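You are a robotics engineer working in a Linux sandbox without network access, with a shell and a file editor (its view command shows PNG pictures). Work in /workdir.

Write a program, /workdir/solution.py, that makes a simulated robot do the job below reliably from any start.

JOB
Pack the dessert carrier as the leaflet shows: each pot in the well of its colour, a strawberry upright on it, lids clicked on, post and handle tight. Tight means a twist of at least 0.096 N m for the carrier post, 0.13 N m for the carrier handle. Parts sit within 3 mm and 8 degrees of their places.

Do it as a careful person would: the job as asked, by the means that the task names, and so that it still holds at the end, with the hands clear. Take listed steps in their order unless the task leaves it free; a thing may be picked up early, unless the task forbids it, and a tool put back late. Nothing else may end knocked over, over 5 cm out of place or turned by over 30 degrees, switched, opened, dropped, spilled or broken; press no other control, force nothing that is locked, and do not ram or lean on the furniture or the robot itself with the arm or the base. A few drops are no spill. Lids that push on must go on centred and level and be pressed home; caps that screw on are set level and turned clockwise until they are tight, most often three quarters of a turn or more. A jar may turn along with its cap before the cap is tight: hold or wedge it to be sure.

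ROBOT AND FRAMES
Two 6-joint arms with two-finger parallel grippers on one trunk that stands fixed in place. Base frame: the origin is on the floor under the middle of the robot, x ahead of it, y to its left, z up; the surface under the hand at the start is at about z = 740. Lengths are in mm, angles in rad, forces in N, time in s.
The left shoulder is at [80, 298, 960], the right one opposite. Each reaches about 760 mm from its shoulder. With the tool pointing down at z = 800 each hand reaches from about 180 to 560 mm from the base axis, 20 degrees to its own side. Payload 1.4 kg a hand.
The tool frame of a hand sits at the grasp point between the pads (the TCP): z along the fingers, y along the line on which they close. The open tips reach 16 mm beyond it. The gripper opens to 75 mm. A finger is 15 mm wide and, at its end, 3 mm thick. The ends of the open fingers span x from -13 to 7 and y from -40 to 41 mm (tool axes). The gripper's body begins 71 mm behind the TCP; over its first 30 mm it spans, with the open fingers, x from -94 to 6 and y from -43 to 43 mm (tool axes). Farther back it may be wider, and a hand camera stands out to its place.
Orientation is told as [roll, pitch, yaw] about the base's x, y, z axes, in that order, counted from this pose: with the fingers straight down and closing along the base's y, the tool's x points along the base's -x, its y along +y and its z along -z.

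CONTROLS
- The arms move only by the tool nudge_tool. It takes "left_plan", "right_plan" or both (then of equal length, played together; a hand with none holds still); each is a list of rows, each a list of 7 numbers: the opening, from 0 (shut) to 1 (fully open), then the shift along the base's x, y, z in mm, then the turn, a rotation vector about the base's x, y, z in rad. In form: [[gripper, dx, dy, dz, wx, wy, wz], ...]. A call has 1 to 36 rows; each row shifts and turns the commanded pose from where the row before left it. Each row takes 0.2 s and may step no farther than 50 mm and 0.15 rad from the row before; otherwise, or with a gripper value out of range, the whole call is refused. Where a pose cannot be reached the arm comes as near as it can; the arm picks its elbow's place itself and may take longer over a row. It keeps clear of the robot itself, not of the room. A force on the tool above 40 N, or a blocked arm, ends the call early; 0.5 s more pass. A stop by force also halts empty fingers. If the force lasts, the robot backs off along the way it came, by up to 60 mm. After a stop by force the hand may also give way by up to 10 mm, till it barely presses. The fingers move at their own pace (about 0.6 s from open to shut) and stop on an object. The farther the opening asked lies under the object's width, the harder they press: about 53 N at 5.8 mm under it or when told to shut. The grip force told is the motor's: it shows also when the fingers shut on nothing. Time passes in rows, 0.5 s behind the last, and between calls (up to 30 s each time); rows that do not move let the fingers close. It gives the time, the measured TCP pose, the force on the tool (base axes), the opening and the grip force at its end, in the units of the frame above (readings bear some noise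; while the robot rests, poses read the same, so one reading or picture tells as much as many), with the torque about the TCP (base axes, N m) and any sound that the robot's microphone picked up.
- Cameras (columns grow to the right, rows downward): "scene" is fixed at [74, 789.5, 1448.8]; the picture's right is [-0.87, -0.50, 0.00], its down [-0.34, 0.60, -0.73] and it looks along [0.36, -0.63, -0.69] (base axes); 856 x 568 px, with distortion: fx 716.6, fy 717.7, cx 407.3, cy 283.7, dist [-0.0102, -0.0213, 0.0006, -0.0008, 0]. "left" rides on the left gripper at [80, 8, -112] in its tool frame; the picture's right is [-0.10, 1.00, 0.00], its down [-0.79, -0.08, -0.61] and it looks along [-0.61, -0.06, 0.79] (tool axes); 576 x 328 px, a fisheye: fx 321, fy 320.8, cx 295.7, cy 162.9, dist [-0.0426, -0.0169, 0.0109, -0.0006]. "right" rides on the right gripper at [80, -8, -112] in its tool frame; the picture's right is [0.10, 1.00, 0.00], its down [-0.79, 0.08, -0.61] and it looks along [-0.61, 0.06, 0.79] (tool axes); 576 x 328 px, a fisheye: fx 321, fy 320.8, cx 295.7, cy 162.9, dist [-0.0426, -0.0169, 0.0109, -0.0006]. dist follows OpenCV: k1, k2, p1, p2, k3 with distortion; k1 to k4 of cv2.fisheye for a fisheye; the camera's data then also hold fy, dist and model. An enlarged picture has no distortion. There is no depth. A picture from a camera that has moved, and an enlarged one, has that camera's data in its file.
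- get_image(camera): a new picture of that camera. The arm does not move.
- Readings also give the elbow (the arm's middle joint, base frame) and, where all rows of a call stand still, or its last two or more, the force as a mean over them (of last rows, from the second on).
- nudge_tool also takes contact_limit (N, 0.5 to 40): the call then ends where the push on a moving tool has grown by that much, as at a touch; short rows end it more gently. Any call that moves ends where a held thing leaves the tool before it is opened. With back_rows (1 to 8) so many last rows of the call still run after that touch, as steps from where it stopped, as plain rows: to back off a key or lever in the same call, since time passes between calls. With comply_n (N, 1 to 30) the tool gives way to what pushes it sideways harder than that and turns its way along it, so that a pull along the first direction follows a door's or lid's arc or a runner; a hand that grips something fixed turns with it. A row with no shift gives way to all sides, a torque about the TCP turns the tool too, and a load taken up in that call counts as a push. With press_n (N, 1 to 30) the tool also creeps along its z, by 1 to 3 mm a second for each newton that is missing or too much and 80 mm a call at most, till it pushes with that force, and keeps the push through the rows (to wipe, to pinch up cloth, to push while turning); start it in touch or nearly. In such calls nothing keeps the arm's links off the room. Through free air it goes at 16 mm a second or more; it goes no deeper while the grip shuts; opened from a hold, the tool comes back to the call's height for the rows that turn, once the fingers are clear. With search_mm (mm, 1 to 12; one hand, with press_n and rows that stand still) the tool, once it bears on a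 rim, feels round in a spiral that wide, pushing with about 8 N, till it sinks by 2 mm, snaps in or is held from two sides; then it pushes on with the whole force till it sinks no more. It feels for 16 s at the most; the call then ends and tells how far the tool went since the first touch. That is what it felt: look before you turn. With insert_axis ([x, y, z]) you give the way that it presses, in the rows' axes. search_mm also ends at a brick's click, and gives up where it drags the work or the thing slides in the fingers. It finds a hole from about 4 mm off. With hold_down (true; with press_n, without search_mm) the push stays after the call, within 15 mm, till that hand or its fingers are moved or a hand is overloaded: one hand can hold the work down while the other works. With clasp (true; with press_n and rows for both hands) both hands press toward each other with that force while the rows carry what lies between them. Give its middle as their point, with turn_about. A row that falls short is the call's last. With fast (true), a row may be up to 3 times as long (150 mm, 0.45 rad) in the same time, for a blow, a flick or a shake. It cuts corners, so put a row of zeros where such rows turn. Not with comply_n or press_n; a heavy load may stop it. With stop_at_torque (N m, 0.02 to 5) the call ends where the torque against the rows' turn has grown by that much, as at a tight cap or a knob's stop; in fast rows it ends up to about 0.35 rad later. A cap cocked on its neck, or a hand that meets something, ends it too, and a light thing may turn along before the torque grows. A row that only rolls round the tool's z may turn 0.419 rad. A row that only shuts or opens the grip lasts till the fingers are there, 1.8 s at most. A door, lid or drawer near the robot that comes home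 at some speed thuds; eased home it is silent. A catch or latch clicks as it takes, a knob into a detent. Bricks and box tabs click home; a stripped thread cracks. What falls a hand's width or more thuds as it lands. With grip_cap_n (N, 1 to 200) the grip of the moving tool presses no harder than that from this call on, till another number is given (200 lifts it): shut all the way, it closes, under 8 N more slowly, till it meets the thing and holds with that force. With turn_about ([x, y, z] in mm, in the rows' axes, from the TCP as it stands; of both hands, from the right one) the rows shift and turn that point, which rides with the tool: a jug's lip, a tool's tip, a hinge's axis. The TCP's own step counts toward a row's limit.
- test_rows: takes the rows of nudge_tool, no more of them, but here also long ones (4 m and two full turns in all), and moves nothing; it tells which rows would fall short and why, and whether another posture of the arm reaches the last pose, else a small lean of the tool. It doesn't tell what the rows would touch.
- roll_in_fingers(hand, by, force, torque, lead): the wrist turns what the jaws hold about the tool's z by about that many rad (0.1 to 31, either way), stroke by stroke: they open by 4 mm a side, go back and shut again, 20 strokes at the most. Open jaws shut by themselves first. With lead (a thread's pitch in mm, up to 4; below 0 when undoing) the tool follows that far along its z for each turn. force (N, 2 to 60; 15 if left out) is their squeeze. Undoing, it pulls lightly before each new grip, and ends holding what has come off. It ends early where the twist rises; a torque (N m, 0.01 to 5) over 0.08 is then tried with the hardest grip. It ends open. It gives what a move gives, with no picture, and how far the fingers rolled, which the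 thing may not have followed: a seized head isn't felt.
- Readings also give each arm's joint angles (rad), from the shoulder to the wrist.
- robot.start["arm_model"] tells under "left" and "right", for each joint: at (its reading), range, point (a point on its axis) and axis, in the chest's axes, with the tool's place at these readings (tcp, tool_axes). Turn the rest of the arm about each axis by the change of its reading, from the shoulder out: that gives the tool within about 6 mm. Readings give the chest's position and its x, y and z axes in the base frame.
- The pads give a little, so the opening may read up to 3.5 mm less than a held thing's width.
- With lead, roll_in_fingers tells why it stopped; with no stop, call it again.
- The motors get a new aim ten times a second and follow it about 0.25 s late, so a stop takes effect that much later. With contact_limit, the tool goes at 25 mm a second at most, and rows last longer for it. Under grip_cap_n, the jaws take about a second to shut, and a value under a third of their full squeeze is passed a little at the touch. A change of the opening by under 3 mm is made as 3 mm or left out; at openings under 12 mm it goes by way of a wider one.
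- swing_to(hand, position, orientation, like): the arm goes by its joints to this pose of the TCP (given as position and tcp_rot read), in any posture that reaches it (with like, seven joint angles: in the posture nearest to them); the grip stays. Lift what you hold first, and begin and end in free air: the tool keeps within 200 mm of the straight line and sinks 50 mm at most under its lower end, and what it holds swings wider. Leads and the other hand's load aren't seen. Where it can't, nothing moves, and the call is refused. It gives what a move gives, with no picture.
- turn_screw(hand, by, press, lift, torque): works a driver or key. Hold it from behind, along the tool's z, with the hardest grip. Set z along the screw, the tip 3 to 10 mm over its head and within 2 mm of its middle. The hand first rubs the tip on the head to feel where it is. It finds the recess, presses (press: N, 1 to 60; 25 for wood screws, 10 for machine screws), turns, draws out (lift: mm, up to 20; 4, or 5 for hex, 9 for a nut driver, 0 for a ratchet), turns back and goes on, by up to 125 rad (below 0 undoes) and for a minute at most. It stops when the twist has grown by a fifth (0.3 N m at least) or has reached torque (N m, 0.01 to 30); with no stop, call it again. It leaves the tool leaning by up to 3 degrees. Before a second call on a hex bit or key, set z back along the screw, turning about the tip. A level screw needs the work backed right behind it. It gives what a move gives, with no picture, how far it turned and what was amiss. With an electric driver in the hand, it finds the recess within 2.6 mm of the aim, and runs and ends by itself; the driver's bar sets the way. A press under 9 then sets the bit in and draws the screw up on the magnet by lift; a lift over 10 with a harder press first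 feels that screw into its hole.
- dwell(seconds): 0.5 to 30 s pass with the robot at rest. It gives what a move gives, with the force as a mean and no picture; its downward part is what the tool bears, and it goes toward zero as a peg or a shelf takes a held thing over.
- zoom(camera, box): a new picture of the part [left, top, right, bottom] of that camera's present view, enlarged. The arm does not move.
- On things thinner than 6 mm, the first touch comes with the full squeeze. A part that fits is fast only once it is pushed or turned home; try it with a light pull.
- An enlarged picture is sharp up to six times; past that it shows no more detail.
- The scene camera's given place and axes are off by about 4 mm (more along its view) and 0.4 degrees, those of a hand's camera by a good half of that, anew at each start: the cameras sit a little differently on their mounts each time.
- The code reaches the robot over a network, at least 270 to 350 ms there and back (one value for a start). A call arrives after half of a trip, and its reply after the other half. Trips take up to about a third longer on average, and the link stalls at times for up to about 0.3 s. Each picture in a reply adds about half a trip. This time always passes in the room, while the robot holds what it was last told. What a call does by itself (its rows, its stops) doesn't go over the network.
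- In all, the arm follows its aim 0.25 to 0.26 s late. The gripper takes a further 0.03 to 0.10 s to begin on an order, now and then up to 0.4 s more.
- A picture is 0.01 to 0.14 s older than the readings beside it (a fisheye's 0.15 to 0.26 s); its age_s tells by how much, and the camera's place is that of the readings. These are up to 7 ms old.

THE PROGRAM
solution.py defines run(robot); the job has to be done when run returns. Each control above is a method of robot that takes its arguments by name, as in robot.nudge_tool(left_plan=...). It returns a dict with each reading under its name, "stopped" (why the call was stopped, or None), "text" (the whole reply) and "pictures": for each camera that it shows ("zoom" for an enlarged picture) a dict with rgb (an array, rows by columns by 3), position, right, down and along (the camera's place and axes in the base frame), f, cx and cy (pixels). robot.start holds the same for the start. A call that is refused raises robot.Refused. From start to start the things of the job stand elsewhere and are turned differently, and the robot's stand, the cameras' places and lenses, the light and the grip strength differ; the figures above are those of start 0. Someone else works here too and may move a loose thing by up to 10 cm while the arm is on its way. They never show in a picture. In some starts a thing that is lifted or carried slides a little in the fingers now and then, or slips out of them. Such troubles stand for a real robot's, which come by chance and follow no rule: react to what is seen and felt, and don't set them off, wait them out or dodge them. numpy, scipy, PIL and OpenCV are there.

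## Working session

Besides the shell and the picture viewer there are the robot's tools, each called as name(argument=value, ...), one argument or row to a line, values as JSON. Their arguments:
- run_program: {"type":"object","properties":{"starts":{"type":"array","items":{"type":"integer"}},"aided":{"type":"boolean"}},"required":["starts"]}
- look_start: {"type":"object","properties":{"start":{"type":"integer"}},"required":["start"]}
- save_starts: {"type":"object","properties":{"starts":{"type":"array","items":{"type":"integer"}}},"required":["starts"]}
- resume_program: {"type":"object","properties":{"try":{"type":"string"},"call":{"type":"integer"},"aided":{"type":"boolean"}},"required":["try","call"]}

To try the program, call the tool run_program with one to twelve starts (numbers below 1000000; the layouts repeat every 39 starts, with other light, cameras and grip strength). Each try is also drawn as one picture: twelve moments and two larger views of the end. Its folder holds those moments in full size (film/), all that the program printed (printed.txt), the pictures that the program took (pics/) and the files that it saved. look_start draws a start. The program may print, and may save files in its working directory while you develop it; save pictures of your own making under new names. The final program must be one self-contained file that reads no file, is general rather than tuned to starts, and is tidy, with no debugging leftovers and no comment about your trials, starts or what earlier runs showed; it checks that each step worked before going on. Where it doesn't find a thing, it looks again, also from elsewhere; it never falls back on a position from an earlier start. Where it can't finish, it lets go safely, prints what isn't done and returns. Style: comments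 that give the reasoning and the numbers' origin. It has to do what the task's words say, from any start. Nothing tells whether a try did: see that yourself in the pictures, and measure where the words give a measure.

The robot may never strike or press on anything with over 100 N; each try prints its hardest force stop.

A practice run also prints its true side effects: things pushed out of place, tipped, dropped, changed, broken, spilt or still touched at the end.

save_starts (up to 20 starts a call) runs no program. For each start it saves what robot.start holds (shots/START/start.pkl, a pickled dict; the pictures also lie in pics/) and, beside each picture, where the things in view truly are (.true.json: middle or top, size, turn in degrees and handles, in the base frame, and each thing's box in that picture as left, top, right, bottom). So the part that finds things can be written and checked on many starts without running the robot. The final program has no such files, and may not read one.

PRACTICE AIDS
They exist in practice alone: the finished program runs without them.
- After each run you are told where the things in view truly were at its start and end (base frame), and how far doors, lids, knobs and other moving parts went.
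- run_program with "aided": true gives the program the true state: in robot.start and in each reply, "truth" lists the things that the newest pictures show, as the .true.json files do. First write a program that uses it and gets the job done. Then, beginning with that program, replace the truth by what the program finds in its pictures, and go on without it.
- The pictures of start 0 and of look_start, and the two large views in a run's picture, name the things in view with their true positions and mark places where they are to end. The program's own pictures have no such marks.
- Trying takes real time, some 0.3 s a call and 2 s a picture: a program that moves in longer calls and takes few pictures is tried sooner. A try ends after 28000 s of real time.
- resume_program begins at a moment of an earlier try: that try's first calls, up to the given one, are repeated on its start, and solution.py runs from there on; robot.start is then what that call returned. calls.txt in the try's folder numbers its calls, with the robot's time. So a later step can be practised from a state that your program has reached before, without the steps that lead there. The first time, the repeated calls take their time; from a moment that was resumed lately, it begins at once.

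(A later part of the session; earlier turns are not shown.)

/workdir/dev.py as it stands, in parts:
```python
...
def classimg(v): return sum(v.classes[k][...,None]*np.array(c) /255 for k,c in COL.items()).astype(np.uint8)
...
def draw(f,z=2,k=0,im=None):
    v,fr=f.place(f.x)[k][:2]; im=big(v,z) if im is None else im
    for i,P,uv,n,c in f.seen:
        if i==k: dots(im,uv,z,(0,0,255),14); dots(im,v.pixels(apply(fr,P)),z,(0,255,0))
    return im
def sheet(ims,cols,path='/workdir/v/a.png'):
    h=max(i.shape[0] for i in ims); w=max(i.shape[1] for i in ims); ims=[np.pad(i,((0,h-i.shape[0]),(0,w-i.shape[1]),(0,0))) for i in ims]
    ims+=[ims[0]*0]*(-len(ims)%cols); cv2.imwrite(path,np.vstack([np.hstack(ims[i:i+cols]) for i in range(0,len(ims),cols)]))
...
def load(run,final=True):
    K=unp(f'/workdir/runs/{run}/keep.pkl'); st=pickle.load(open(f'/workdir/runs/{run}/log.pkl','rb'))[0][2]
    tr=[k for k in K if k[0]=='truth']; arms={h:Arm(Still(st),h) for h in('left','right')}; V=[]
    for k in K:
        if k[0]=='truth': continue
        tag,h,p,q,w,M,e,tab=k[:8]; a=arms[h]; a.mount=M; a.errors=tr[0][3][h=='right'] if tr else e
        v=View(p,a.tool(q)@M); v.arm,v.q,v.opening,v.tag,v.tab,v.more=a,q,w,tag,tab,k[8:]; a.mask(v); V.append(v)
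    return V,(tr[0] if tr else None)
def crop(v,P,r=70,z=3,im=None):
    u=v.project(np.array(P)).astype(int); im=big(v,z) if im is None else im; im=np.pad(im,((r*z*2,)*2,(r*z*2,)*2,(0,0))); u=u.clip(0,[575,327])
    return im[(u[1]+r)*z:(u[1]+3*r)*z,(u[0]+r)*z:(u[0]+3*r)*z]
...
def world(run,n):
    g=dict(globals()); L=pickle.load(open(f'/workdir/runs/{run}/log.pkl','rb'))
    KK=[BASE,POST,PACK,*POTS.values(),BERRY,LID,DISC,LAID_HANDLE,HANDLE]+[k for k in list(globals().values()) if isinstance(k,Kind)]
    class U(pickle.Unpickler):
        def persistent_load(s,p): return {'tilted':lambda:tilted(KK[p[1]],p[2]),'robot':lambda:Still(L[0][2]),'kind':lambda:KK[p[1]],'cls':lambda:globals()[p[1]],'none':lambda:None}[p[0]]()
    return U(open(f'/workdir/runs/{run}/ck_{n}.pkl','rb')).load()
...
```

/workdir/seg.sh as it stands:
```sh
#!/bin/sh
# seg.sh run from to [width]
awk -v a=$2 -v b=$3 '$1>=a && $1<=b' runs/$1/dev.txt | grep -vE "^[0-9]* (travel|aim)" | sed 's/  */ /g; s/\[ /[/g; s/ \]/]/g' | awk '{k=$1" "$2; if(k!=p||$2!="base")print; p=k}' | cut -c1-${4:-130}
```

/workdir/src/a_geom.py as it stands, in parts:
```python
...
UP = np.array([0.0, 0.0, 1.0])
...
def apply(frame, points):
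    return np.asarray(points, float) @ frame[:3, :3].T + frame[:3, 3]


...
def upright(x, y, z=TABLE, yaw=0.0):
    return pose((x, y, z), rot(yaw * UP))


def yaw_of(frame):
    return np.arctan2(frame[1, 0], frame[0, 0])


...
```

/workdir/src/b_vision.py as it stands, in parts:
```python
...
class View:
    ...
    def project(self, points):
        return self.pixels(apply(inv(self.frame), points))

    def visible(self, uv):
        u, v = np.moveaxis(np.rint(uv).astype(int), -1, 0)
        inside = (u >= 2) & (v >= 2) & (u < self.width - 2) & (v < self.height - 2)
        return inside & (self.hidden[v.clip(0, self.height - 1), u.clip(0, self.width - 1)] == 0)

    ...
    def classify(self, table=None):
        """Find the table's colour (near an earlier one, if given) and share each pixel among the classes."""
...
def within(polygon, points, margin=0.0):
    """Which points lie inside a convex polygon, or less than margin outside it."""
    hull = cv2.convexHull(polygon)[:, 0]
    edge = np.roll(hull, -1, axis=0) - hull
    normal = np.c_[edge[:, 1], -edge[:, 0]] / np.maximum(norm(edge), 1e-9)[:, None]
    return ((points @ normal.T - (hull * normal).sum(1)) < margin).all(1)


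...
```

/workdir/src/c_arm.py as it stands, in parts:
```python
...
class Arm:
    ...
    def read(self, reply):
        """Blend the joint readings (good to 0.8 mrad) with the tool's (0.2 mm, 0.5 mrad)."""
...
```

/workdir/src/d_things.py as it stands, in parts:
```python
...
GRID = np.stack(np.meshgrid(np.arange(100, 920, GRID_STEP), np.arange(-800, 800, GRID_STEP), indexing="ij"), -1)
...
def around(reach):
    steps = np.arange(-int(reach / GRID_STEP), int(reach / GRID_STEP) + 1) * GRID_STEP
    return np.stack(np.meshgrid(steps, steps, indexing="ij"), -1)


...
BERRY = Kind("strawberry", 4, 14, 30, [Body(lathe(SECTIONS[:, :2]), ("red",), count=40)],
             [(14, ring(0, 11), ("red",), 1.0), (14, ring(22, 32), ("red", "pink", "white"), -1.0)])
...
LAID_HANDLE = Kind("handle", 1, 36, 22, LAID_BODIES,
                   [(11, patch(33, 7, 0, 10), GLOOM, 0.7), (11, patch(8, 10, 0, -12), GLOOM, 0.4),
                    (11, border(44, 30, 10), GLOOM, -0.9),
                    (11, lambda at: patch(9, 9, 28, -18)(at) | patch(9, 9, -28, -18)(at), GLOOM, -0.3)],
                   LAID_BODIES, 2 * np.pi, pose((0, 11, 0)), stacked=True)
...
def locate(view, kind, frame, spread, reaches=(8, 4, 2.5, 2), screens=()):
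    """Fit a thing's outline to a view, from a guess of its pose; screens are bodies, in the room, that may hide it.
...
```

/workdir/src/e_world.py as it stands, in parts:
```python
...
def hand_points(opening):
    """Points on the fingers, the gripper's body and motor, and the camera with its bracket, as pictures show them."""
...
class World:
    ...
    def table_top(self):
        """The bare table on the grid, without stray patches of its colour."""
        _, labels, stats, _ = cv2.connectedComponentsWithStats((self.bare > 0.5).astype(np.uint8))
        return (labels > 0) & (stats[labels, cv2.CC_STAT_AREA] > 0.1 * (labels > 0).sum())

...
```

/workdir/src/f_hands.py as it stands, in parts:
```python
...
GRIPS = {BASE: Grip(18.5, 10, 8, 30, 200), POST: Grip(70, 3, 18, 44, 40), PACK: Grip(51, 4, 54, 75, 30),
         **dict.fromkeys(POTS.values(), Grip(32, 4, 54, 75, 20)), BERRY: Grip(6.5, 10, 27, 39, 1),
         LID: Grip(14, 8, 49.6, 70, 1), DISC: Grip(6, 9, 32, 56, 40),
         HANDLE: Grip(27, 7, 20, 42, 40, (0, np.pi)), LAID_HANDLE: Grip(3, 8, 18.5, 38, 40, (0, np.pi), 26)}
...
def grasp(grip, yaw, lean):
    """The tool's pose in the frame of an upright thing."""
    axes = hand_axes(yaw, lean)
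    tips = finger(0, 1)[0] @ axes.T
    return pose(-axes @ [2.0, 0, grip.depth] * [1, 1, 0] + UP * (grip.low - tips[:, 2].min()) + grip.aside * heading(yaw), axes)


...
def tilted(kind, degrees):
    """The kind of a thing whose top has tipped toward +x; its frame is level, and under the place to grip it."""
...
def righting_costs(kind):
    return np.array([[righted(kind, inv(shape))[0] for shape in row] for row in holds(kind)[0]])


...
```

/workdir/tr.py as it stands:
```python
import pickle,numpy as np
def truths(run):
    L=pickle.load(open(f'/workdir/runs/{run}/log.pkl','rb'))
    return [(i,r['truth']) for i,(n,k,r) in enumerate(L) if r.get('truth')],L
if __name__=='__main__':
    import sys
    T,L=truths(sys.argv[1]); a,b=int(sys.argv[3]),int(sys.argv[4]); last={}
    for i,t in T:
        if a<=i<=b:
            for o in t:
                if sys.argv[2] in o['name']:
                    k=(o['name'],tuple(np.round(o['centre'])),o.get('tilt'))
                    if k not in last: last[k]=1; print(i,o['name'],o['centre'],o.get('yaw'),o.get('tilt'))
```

View /workdir/v/a.png

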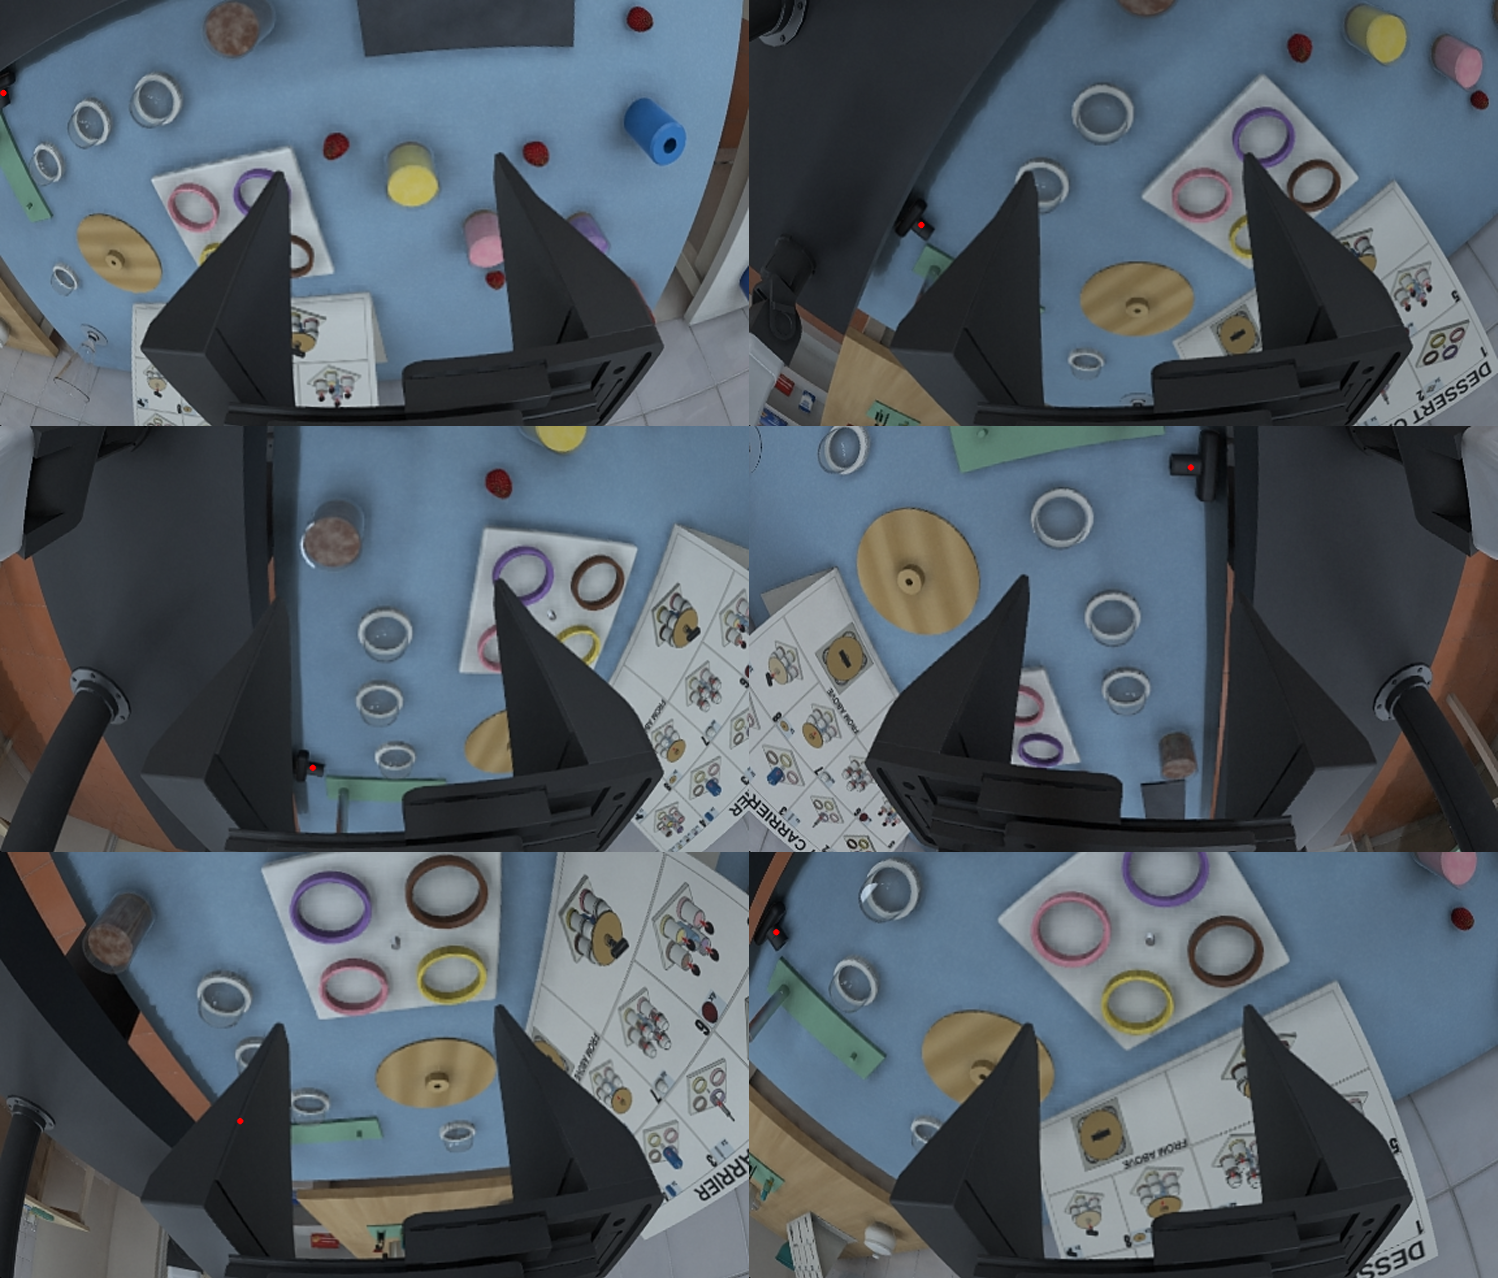

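```bash
cd /workdir && cat > t_c11.py <<'E'
exec(open('dev.py').read())
V,tr=load('031_start21'); W=world('031_start21',48)
S=[v for v in V if 'survey' in v.tag or 'hover post' in v.tag]; P=np.array([190,-232,751.])
ims=[]; table=GRID[W.table_top()].astype(np.float32); print(table.min(0),within(table,np.array([[179,-231],[169,-226],[173,-230.]])))
for v in S:
    uv=v.project(P)
    if v.visible(uv):
        v.classify(v.tab); best=max((locate(v,LAID_HANDLE,upright(179,-231,yaw=y),(6,1.5,.005,.1),(6,4,2.5)) for y in (1.47,1.57,1.67)),key=lambda f:f.score)
        area=around(1.45*36+28); 
        print(v.tag,v.arm.name,round(best.support,2),best.count,best.frame[:2,3],yaw_of(best.frame))
        ims+=[crop(v,P,45,4,draw(best,4)),crop(v,P,45,4,cv2.resize(classimg(v),None,fx=4,fy=4,interpolation=0))]
sheet(ims,4)
E
python3 t_c11.py; ./seg.sh 030_start21 48 110 130 | grep -vE " base " | head
```

```text
[ 148. -552.] [ True  True  True]
48 survey left 0.73 24 [ 173.9  -234.67] 1.4626274429473751
48 survey left 0.61 43 [ 172.72 -234.81] 1.45988392801658
48 survey left 0.64 25 [ 172.91 -233.43] 1.4687514669825483
48 survey right 0.62 46 [ 173.54 -232.35] 1.4625215934219982
48 survey left 0.57 40 [ 172.56 -234.3 ] 1.446663631163891
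104 hover post right 0.55 41 [ 173.48 -230.23] 1.4608249061749956
48 cal right (np.float64(0.94), 329, array([-0.17, -0.13, -0.34, -0.09, 0.14, 0.05]))
48 slab 0.76 111 [6.16 2.34 1.1 0.02 0.1 -0.8]
48 slab 0.7 105 [-11.19 -6.65 4.6 -0.06 -0.13 -0.97]
48 world [('cool', 362, 585, 739, 2.5), ('yell', 400, 304, 739, 2.5), ('pink', 500, 386, 739, 2.5), ('stra', 399, 444, 740, 2.5), 
48 CKPT find the parts None
87 CKPT account for all of them None
87 site 2.4 [463.58 91.7] [-36. -60.] []
91 near 0.85 242 [-0.13 0.29 0.97 0.04 -0.01 -0.01]
97 carried True [-1.39 -0.51 0.14 0.19 0.34 -0.35] [0.78 -0.57 2.93] 7.0
101 plan handle [172.69 -233.71 740.3] 100.0 0 0.26 1
```

View /workdir/v/a.png

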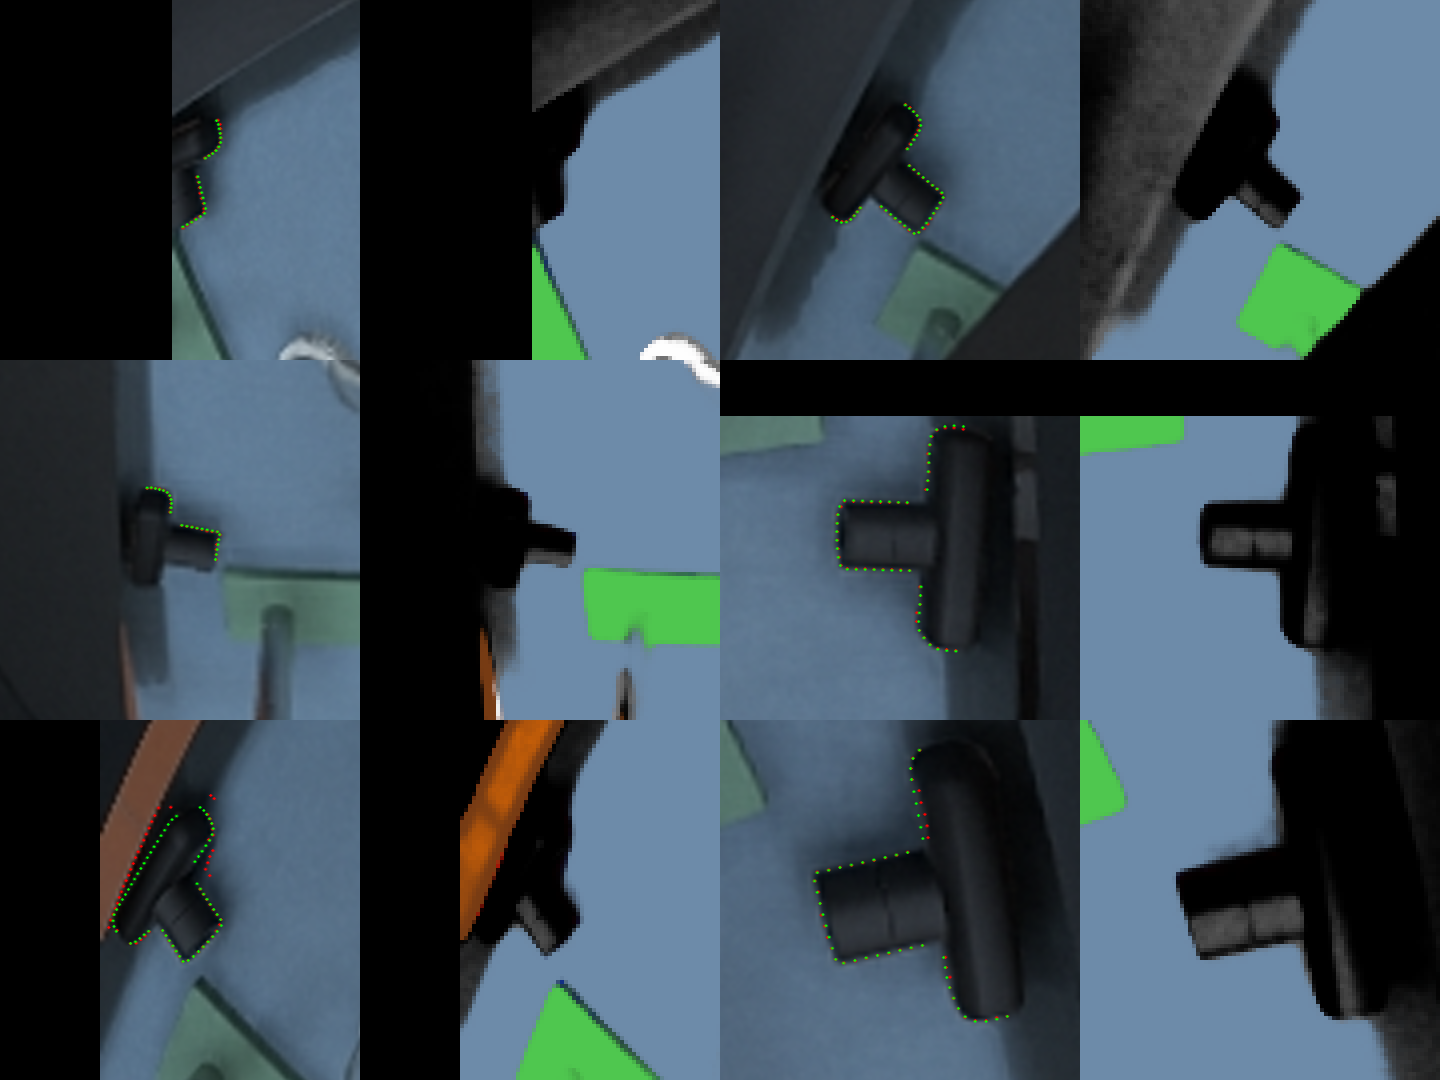

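```bash
cd /workdir && ./seg.sh 031_start5 380 640 150 | grep -E "plan|anyway|righted|place|TROUBLE|CKPT|grip|STOP|unsp" | sed 's/np.float64//; s/array//g' | head -70
```

```text
386 anyway strawberry [340. 560. 757.] ((1.0), 120, ([0.97, 0.05, -0.24]), ([337.2, 560.2, 740.]), np.float64(80.0), np.float64(47
386 plan strawberry [337.2 560.2 740.] 20.2 0 0.26 0
388 unspotted 1.0 40
396 grip strawberry 27.4 3.0 -1.3 [-0.6 -1.31 -0.89 0.11 0.02 0.07]
398 righted 20 [0.98 0. -0.17]
398 place strawberry 4.0 11 [336. 560.]
412 anyway strawberry [336. 560. 757.] ((1.0), 120, ([0.01, 0.96, -0.28]), ([336.07, 558.46, 740.]), np.float64(79.0), np.float64(
412 plan strawberry [336.07 558.46 740.] 20.2 0 0.26 0
414 unspotted 1.0 40
426 grip strawberry 27.0 4.1 0.5 [-0.71 -0.42 -1.1 -0.08 -0.05 0.11]
428 righted 20 [0.98 0. -0.17]
428 place strawberry 4.0 11 [336. 560.]
442 anyway strawberry [336. 560. 757.] ((1.0), 120, ([0.02, 0.96, -0.28]), ([335.17, 558.94, 740.]), np.float64(80.0), np.float64(
442 plan strawberry [335.17 558.94 740.] 20.2 0 0.26 0
444 unspotted 1.0 40
455 grip strawberry 27.7 3.0 -0.8 [0.8 -0.07 -0.28 -0.56 -0.55 -0.24]
457 righted 20 [0.98 0. -0.17]
457 place strawberry 4.1 13 [300. 552.]
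471 anyway strawberry [304. 556. 748.] ((0.99), 119, ([0.02, 0.96, -0.29]), ([300.86, 553.09, 740.]), np.float64(79.0), np.float64
471 plan strawberry [300.86 553.09 740.] 20.2 0 0.26 0
473 unspotted 0.98 39
480 grip strawberry 27.4 3.5 0.6 [-0.34 -0.79 -1.4 0.16 0.26 -0.05]
482 righted 20 [0.98 0. -0.17]
482 place strawberry 3.8 10 [308. 544.]
496 anyway strawberry [308. 548. 757.] ((0.95), 114, ([-0. , 0.86, -0.51]), ([308.91, 548.48, 740.]), np.float64(75.0), np.float64
496 plan strawberry [308.91 548.48 740.] 20.1 0 0.26 0
498 unspotted 1.0 40
505 grip strawberry 28.1 2.0 1.1 [-0.84 0.01 -0.96 -0.08 0.14 0.]
507 righted 20 [0.98 0. -0.17]
507 place strawberry 3.9 11 [292. 560.]
515 TROUBLE the fallen strawberry could not be stood up
550 anyway strawberry [176. 96. 748.] ((1.0), 40, ([0.05, 0.03, 1.]), ([177.62, 96.93, 740.]), np.float64(27.0), np.float64(20.0))
550 plan strawberry [177.62 96.93 740.] 5.8 0 -0.33 33
560 grip strawberry 26.6 3.3 -0.1 [-0.14 -0.21 0.25 0.48 -0.12 0.08]
573 CKPT put a strawberry on the purple pot None
609 anyway strawberry [292. 560. 757.] ((1.0), 120, ([-0.11, 0.96, -0.27]), ([291.59, 558.51, 740.]), np.float64(79.0), np.float64
609 plan strawberry [291.59 558.51 740.] 20.2 0 0.26 0
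611 unspotted 1.0 40
619 grip strawberry 27.7 2.9 0.4 [-0.37 -0.12 -0.6 0.09 0.3 0.27]
621 righted 20 [0.98 0. -0.17]
621 place strawberry 4.1 12 [300. 552.]
635 anyway strawberry [300. 556. 757.] ((0.98), 117, ([-0.04, 0.85, -0.52]), ([300.87, 556.8 , 740.]), np.float64(78.0), np.float6
635 plan strawberry [300.87 556.8 740.] 20.1 0 0.26 0
637 unspotted 1.0 40
```

```bash
cd /workdir && cat src/a_geom.py | sed -n 55,86p; cat > t_c12.py <<'E'
exec(open('dev.py').read())
pts=hand_points(36)
for deg in (91,100,104,107,112,120,126):
    k=tilted(BERRY,deg); print(deg,'h',round(k.height,1),'mid',round(apply(k.lying,UP*12)[2],1),GRIPS[k][:2]); c=righting_costs(k); print(c.T)
k=tilted(BERRY,105)
for lean in (-0.7,-0.6,-0.5,-0.4,-0.33,-0.2,0.8,0.9,1.0,1.1,1.2,1.3,1.4):
    t=grasp(GRIPS[k],0,lean); P=apply(t,pts); j=P[:,2].argmin(); print(lean,P[j,2].round(1),pts[j], 'cam z',apply(t,[88,0,-122])[2].round(0))
E
python3 t_c12.py
```

```text
def upright(x, y, z=TABLE, yaw=0.0):
    return pose((x, y, z), rot(yaw * UP))


def yaw_of(frame):
    return np.arctan2(frame[1, 0], frame[0, 0])


def hand_axes(yaw, lean=0.0):
    """Tool axes: yaw about the vertical; lean > 0 points the fingers away from the camera."""
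    return rot(yaw * UP) @ rot([0, -lean, 0]) @ DOWN_AXES


def wrap(angle, period=2 * np.pi):
    return (angle + period / 2) % period - period / 2


def aligned(frame, like, period):
    """Of the poses in which a thing looks the same, turned by whole periods (None: by any angle), the nearest to `like`."""
    turn = yaw_of(frame) - yaw_of(like)
    return frame @ upright(0, 0, 0, (wrap(turn, period) if period else 0) - turn)


def norm(vector):
    return np.linalg.norm(vector, axis=-1)


def heading(angle):
    return np.array([np.cos(angle), np.sin(angle), 0.0])


91 h 26.6 mid 13.3 (np.float64(4.803210067511191), 8)
[[ 2.   2.5 20.  20.  20.  20.  20.  20.  20.  20.  20.  20. ]
 [20.  20.  20.  20.  20.  20.   2.5  1.5  1.   0.5  0.   0. ]]
100 h 26.9 mid 13.2 (np.float64(4.650037568362446), 8)
[[ 2.5 20.  20.  20.  20.  20.  20.  20.  20.  20.  20.  25. ]
 [20.  20.  20.  20.  20.  20.  20.   2.5  2.   1.5  1.   0.5]]
104 h 26.9 mid 13.0 (np.float64(4.522764334617795), 8)
[[20.  20.  20.  20.  20.  20.  20.  20.  20.  20.  25.  25. ]
 [20.  20.  20.  20.  20.  20.  20.  20.   2.5  2.   1.5  1. ]]
107 h 27.0 mid 13.1 (np.float64(4.620857582183234), 8)
[[20.  20.  20.  20.  20.  20.  20.  20.  20.  25.  25.  25. ]
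 [20.  20.  20.  20.  20.  20.  20.  20.   2.5  2.   1.5  1. ]]
112 h 27.1 mid 13.2 (np.float64(4.72113831751385), 8)
[[20.  20.  20.  20.  20.  20.  20.  20.  25.  25.  25.  25. ]
 [20.  20.  20.  20.  20.  20.  20.  20.  20.   2.5  2.   1.5]]
120 h 27.7 mid 13.8 (np.float64(5.320061658979718), 8)
[[20.  20.  20.  20.  20.  20.  20.  25.  25.  25.  25.  25. ]
 [25.  20.  20.  20.  20.  20.  20.  20.  20.  20.  20.   2.5]]
126 h 28.4 mid 14.4 (np.float64(5.870581509926964), 8)
[[20 20 20 20 20 20 25 25 25 25 25 25]
 [25 20 20 20 20 20 20 20 20 20 20 20]]
-0.7 -3.4 [-95.  18. -50.] cam z 170.0
-0.6 4.6 [-4.6  18.15 15.7 ] cam z 170.0
-0.5 4.6 [-4.6  18.15 15.7 ] cam z 170.0
-0.4 4.6 [-4.6  18.15 15.7 ] cam z 167.0
-0.33 4.6 [-4.6  18.15 15.7 ] cam z 165.0
-0.2 4.6 [-4.6  18.15 15.7 ] cam z 158.0
0.8 4.6 [ 6.9  18.15 15.7 ] cam z 42.0
0.9 4.6 [ 6.9  18.15 15.7 ] cam z 27.0
1.0 -3.6 [ 104.97  -13.   -122.  ] cam z 11.0
1.1 -20.4 [ 104.97  -13.   -122.  ] cam z -5.0
1.2 -36.9 [ 104.97  -13.   -122.  ] cam z -21.0
1.3 -53.1 [ 104.97  -13.   -122.  ] cam z -37.0
1.4 -68.7 [ 104.97  -13.   -122.  ] cam z -52.0
```

```bash
cd /workdir && ./seg.sh 031_start195 640 980 150 | grep -E "plan|anyway|righted|place|TROUBLE|CKPT|grip|STOP|unsp|centre|CHECK|SOUND" | sed 's/np.float64//g; s/array//g' | head -60;  python3 tr.py 031_start195 "small" 640 830 | awk '{print}' | cut -d' ' -f1,4- | grep -v "755.0\] .* 0$" | head -40
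```

```text
641 anyway strawberry [440. 272. 748.] ((1.0), 120, ([-0.04, 0.04, 1.]), ([437.39, 273.35, 740.]), (82.0), (66
641 plan strawberry [437.39 273.35 740.] 0.7 0 0.13 22
650 grip strawberry 27.6 4.5 -0.1 [-1.08 0.14 -0.99 -0.05 0.23 0.09]
652 STOPPED nudge_tool stopped in row 8 (left hand): the held thing left the tool; the commanded pose is now the measured one
652 SOUND thud
653 TROUBLE the left arm did not get to its goal
683 plan strawberry [430.8 217.43 740.11] 0.7 0 0.13 14
694 grip strawberry 27.4 2.2 -0.4 [1.35 -0.57 1.31 -0.14 -0.35 -0.1]
703 centre 0.85 22 [-1.48 0.47 -0.02] [-0.7 0.56 -1.47]
707 centre 0.88 22 [-0.07 -0.28 -0.01] [0.2 -0.05 -0.2]
711 CHECK strawberry 0.9 36 [0.44 0.07 0. 0. 0.01 0.]
711 CKPT put a strawberry on the yellow pot None
717 anyway strawberry [316. 48. 748.] ((0.98), 118, ([-0.03, 0.03, 1.]), ([315.37, 48.46, 740.]), (79.0), (61.
717 plan strawberry [315.37 48.46 740.] 1.3 1 0.26 24
738 grip strawberry 25.4 3.9 0.0 [0.42 -0.25 -0.42 -0.29 -0.64 -0.06]
746 centre 0.96 25 [-0.72 1.16 -0.02] [-0.23 1.32 -1.08]
751 centre 0.96 24 [-0.2 -0.37 -0.01] [-0.2 -0.28 -0.05]
755 CHECK strawberry 0.95 38 [-0.11 -0.26 0.01 -0.01 0.01 -0.]
755 CKPT put a strawberry on the pink pot None
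762 anyway strawberry [564. 452. 757.] ((1.0), 120, ([-0.03, -0.04, 1.]), ([565.19, 451.85, 743.88]), (81.0), 
762 plan strawberry [565.19 451.85 743.88] 1.8 0 0.4 14
772 grip strawberry 26.4 3.1 0.0 [-1.28 -0.13 -1.39 -0.41 0.31 0.01]
780 centre 0.85 22 [-2.48 6.25 -0.09] [-1.99 0.93 -5.91]
787 centre 0.92 24 [0.48 -1.5 0.03] [0.33 0.18 1.57]
791 centre 0.77 20 [-0.94 2.38 -0.04] [-0.87 0.51 -2.06]
796 centre 0.81 21 [0.69 -2.6 0.06] [0.55 -0.13 2.]
804 CHECK strawberry 0.88 35 [-0.57 3.34 -0.08 -0.03 -0.01 0.]
804 TROUBLE the strawberry is not well in its place
834 plan strawberry [486.37 82.08 807.42] 1.0 0 0.26 20
849 grip strawberry 27.8 2.1 -0.2 [-2.07 1.06 -3.43 0.02 0.41 0.08]
857 centre 0.9 26 [-0.97 1.39 -0.03] [-0.53 0.02 -1.96]
866 centre 0.83 24 [1.32 -0.33 0.] [1.38 -0.39 -0.26]
871 centre 0.86 25 [-0.46 0.55 -0.] [-0.44 0.58 -0.31]
875 CHECK strawberry 0.98 39 [-0.66 0.99 -0.02 -0. -0.01 0.]
875 CKPT put a strawberry on the purple pot None
881 anyway strawberry [700. 132. 757.] ((0.97), 116, ([0.63, -0.73, -0.28]), ([699.47, 135.51, 740.]), (72.0), np.float6
887 anyway strawberry [720. 120. 748.] ((1.0), 120, ([0.62, -0.73, -0.28]), ([700.44, 134.81, 740.]), (74.0), 
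893 anyway strawberry [724. 144. 748.] ((0.96), 115, ([0.61, -0.74, -0.29]), ([700.74, 135.32, 740.]), (70.0), np.float6
899 anyway strawberry [724. 124. 748.] ((0.95), 114, ([0.6 , -0.75, -0.27]), ([700.39, 135.22, 740.]), (70.0), np.float6
905 anyway strawberry [724. 124. 748.] ((0.96), 115, ([0.62, -0.73, -0.29]), ([701. , 134.86, 740.]), (71.0), 
911 anyway strawberry [724. 124. 748.] ((0.98), 117, ([0.61, -0.74, -0.29]), ([700.29, 134.77, 740.]), (69.0), np.float6
911 TROUBLE the fallen strawberry could not be stood up
947 anyway strawberry [704. 132. 757.] ((0.97), 116, ([0.59, -0.76, -0.29]), ([700.51, 135.17, 740.]), (75.0), np.float6
953 anyway strawberry [724. 144. 748.] ((0.93), 112, ([0.61, -0.74, -0.28]), ([700.41, 135.39, 740.]), (68.0), np.float6
959 anyway strawberry [724. 144. 748.] ((0.97), 116, ([0.62, -0.73, -0.3]), ([700.16, 135.45, 740.]), (68.0), 
965 anyway strawberry [724. 144. 748.] ((0.98), 117, ([0.6 , -0.75, -0.28]), ([700.83, 135.31, 740.]), (72.0), np.float6
971 anyway strawberry [724. 124. 748.] ((0.95), 114, ([0.62, -0.74, -0.26]), ([700.96, 134.71, 740.]), (69.0), np.float6
977 anyway strawberry [724. 124. 748.] ((0.98), 118, ([0.61, -0.74, -0.27]), ([701.32, 134.94, 740.]), (71.0), np.float6
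977 TROUBLE the fallen strawberry could not be stood up
649 [439.0, 271.0, 755.0] -127.0 1
651 [440.0, 271.0, 790.0] -127.0 1
652 [702.0, 131.0, 751.0] -135.0 104
653 [700.0, 130.0, 751.0] -136.0 101
693 [432.0, 214.0, 755.0] -5.0 1
694 [433.0, 214.0, 755.0] -5.0 1
695 [434.0, 214.0, 789.0] -5.0 1
696 [381.0, -12.0, 845.0] -9.0 0
698 [393.0, -15.0, 846.0] -9.0 0
699 [392.0, -15.0, 830.0] -9.0 0
700 [392.0, -17.0, 829.0] -9.0 1
702 [391.0, -15.0, 822.0] -9.0 0
704 [391.0, -16.0, 824.0] -9.0 0
705 [392.0, -16.0, 824.0] -9.0 1
706 [392.0, -16.0, 822.0] -9.0 0
739 [320.0, 44.0, 791.0] -50.0 0
740 [378.0, 75.0, 849.0] -50.0 0
742 [395.0, 78.0, 845.0] -50.0 0
743 [395.0, 79.0, 830.0] -50.0 1
744 [395.0, 81.0, 830.0] -50.0 1
745 [394.0, 80.0, 822.0] -50.0 0
747 [395.0, 81.0, 826.0] -50.0 1
748 [394.0, 79.0, 826.0] -50.0 0
749 [395.0, 79.0, 827.0] -50.0 0
750 [394.0, 78.0, 822.0] -50.0 0
773 [566.0, 448.0, 790.0] -69.0 0
774 [486.0, 119.0, 851.0] -173.0 1
776 [486.0, 82.0, 848.0] -172.0 1
777 [487.0, 82.0, 830.0] -172.0 1
778 [488.0, 81.0, 830.0] -172.0 1
779 [486.0, 82.0, 822.0] -172.0 0
781 [488.0, 81.0, 828.0] -173.0 1
782 [491.0, 76.0, 829.0] -173.0 2
783 [491.0, 75.0, 829.0] -173.0 2
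784 [489.0, 76.0, 829.0] -173.0 2
785 [490.0, 76.0, 829.0] -173.0 2
786 [489.0, 76.0, 824.0] -173.0 2
787 [489.0, 76.0, 823.0] -173.0 2
788 [490.0, 75.0, 828.0] -173.0 1
789 [489.0, 77.0, 828.0] -173.0 0
```

```bash
cd /workdir && ./seg.sh 031_start195 762 780 170 | grep -E "hover|near|held|grip|dip|pinch"; echo; ./seg.sh 031_start34 315 900 150 | grep -E "plan|righted|place|TROUBLE|CKPT|grip|STOP|centre|CHECK|SOUND|dip|pinch|miss|near|held" | sed 's/np.float64//g; s/array//g; s/strawberry/sb/' | head -130
```

```text
764 hover strawberry [6.44 1.89 -3.58 0. 0. -0.]
766 near 0.7 28 [0.6 1.61 0.94 -0. 0. -0.]
772 pinch 26.4 3.1
772 grip strawberry 26.4 3.1 0.0 [-1.28 -0.13 -1.39 -0.41 0.31 0.01]
775 held strawberry 0.62 16 [-0.9 -0.11 -0.42 0.03 -0.15 -0.01] 0
779 dip [0. 0.] [-1.34 1.2 -4.42 0.48 0.76 0.13] [-0.42 -0.23 1.84]

315 held brown pot 0.79 37 [0.15 -0.07 -0.17 0.02 0.15 -0.01] 0
318 dip [0. 0.] [0.84 -0.8 -0.59 0.64 0.39 -0.22] [-1.32 1.54 1.61]
323 CHECK brown pot 0.85 51 [0.46 0.22 -1.26 0.08 0.18 -0.]
323 CKPT put the brown pot in its well None
329 plan sb [441.73 445.97 740.] 0.7 0 0.13 24
333 near 0.92 37 [-0.86 0.7 -0.28 -0. -0. -0.]
341 pinch 27.4 2.2
341 grip sb 27.4 2.2 0.5 [-0.5 0.13 1.46 -0.61 0.13 -0.5]
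344 held sb 0.86 24 [-0.19 0.09 -0.04 -0.01 -0.03 -0.] 0
351 dip [0. 0.] [0.05 -0.21 -1.4 0.23 1.23 -0.07] [-1.81 1.51 1.54]
352 centre 0.89 25 [0.96 1.04 -0.02] [1.33 0.54 -1.32]
360 centre 0.96 25 [0.37 -0.15 -0.01] [0.4 -0.37 -0.78]
364 CHECK sb 1.0 40 [1.57 -3.27 0.04 0.02 0.01 0.]
364 TROUBLE the sb is not well in its place
394 plan sb [352.33 -50.85 807.54] 0.7 1 0.13 31
398 near 0.85 34 [0.38 -0.18 0.01 0. 0. -0.]
403 pinch 24.5 7.0
403 grip sb 24.5 7.0 0.9 [0.9 1.13 -1.5 0.2 -0.11 -0.13]
406 held sb 1.0 27 [0.12 0.44 -0.4 -0.09 0.2 0.02] 0
411 dip [0. 0.] [-0.01 -0.65 -0.88 -0.21 0.15 0.] [-0.82 -0.77 3.37]
412 centre 0.89 24 [-0.15 -0.75 -0.01] [0.47 -0.87 -0.9]
416 CHECK sb 0.95 38 [0.38 -1.66 -0.02 0.02 0. 0.]
416 CKPT put a sb on the yellow pot None
423 plan sb [384.52 406.56 740.] 0.7 0 0.13 11
427 near 0.95 38 [0.62 0.47 0.44 -0. 0. -0.]
434 pinch 26.2 1.8
437 pinch 26.6 1.3
440 pinch 26.8 1.1
443 pinch 26.2 2.4
443 grip sb 26.2 2.4 0.8 [0.25 0.67 0.97 -0.02 0.3 -0.01]
446 held sb 1.0 24 [0.06 0.1 0.41 -0.01 0.07 -0.] 0
449 dip [0. 0.] [0.33 -0.26 -0.78 0.6 0.75 -0.11] [-1.02 0.01 1.74]
450 centre 0.96 25 [-0.08 0.33 -0.] [0.02 -0.24 -1.03]
454 CHECK sb 0.98 39 [-0.21 0.09 -0.02 -0. -0.01 -0.]
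454 CKPT put a sb on the pink pot None
458 plan sb [237.76 311. 746.03] 0.8 0 0.13 16
462 near 0.92 37 [0.4 1.03 -0.3 0. 0. 0.]
467 pinch 26.2 2.8
467 grip sb 26.2 2.8 1.5 [-0.42 0.75 0.11 -0.08 0.14 0.24]
470 held sb 0.84 21 [-0.43 0.01 0.04 -0. -0.11 -0.] 0
474 dip [0. 0.] [1.41 -0.43 -1.38 0.43 1.01 0.43] [-2.46 0.86 1.16]
475 centre 0.88 21 [0.93 -0.04 0.] [0.88 -0.44 -1.71]
479 CHECK sb 0.88 35 [3.31 -1.15 0.03 0.02 0.03 -0.]
479 TROUBLE the sb is not well in its place
509 plan sb [447.54 54.08 807.53] 0.8 0 0.13 20
514 near 0.92 37 [0.83 -1.34 0.05 0. 0. 0.]
520 pinch 27.4 5.8
520 grip sb 27.4 5.8 0.8 [0.54 0.32 -0.62 0.65 -0.83 -0.02]
523 held sb 0.85 23 [-0.54 -0.09 -0.23 0.02 -0.2 -0.] 0
528 dip [0. 0.] [2.85 -2.28 0.64 0.9 1.21 -0.15] [-0.08 0.14 0.63]
529 centre 0.79 22 [2.25 -2.96 0.01] [2.47 -2.39 0.17]
538 centre 0.64 18 [8.87 -6.34 -0.01] [9.99 -6.47 0.54]
544 centre 0.61 17 [0.23 0.03 -0.] [0.58 -0.46 -1.22]
546 TROUBLE the left arm can't go that way
611 plan sb [444.53 54.49 807.51] 3.6 0 0.13 24
615 near 0.88 35 [1.59 1.42 0.32 0. 0. -0.]
625 pinch 27.2 3.5
625 grip sb 27.2 3.5 0.3 [-1.1 0.5 0.52 0.88 -1.41 0.14]
628 held sb 0.85 23 [-0.49 -0.12 0.11 0.02 -0.23 0.] 0
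631 dip [0. 0.] [2.18 -0.69 -0.81 0.43 0.75 -0.04] [-1.85 1.09 1.22]
632 centre 0.64 18 [0.98 -0.26 -0.02] [1.66 -0.71 -1.11]
636 CHECK sb 0.92 37 [4.45 -1.53 0.04 0.02 0.04 0.]
636 TROUBLE the sb is not well in its place
666 plan sb [448.77 53.43 807.54] 0.8 0 0.13 27
671 near 0.85 34 [0.91 -0.84 0.03 0. 0. -0.]
682 pinch 24.9 3.0
682 grip sb 24.9 3.0 0.1 [-0.88 0.47 -1.02 -0.39 -0.75 -0.25]
685 held sb 0.8 24 [-2.33 0.28 -0.68 -0.07 -0.65 0.03] 0
689 dip [0. 0.] [2.36 -0.96 -0.62 0.78 0.92 -0.18] [-1.11 0.18 2.6]
690 centre 0.74 23 [2.24 -0.82 -0.] [1.52 -0.98 -0.83]
699 centre 0.77 23 [6.13 -2.53 -0.] [6.15 -2.49 -0.27]
708 centre 0.86 24 [6.32 -3.93 -0.01] [6.81 -4.03 -0.81]
718 centre 0.77 23 [1.47 -1.53 0.01] [2.27 0.07 3.51]
728 TROUBLE the left arm can't go that way
793 plan sb [446.82 55.5 807.52] 4.0 0 0.13 4
797 near 0.9 36 [0.2 0.48 0.4 0. 0. 0.]
806 pinch 27.0 1.2
809 pinch 27.2 0.9
812 pinch 26.0 4.6
812 grip sb 26.0 4.6 -1.2 [0.65 -0.9 -0.88 0.24 0.17 0.18]
815 held sb 0.92 22 [-1.07 -0.19 -0.26 0.04 -0.44 -0.01] 0
822 dip [0. 0.] [-0.36 -0.15 0.2 0.07 -0.35 -0.03] [-1.07 0.6 4.17]
823 centre 0.8 20 [-0.85 0.37 -0.] [-0.52 0.26 -0.3]
827 CHECK sb 1.0 40 [-0.68 0.18 -0.01 -0.01 -0. 0.]
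827 CKPT put a sb on the purple pot None
833 plan sb [392.69 134.44 740.] 1.9 0 0.4 23
837 near 0.9 36 [0.46 -0.11 0.22 0. 0. 0.]
842 pinch 26.6 5.1
842 grip sb 26.6 5.1 -1.5 [-0.83 -1.14 -0.48 -0.06 0.02 0.1]
845 held sb 0.88 21 [-0.89 0.05 -0.36 -0.01 -0.22 0.] 0
850 dip [0. 0.] [-0.03 -0.57 -1.16 -0.43 0.47 -0.19] [-1.12 0.77 3.7]
851 centre 0.75 18 [-1.27 -0.83 -0.02] [-0.1 -0.66 -1.11]
860 centre 0.71 17 [0.79 -0. 0.] [0.93 -0.23 -0.1]
864 CHECK sb 0.78 31 [0.65 0.11 0.02 -0. 0.01 0.]
864 CKPT put a sb on the brown pot None
864 plan lid [383.18 -284.6 740.01] 0.0 1 0.26 0
869 near 0.96 91 [-1.23 0.61 1.23 -0.01 -0. -0.]
873 pinch 51.1 0.9
876 pinch 49.8 4.0
876 grip lid 49.8 4.0 -0.4 [-0.57 -0.42 -0.81 0. -0.07 0.19]
879 held lid 0.72 62 [-0.83 -0.04 0.56 0.03 -0.19 -0.01] 0
883 dip [0. 0.] [-1.64 -1.09 2.49 -0.96 1.24 -0.08] [-1.03 -0.69 2.18]
890 SOUND snap
894 CHECK lid 0.97 93 [-0.52 -0.13 1.4 -0. -0.04 -0.]
894 CKPT click a lid onto the yellow pot None
894 plan lid [389.86 -179.81 740.69] 0.1 1 0.26 2
898 near 0.97 92 [-0.55 -0.47 1.36 0. -0. -0.]
```

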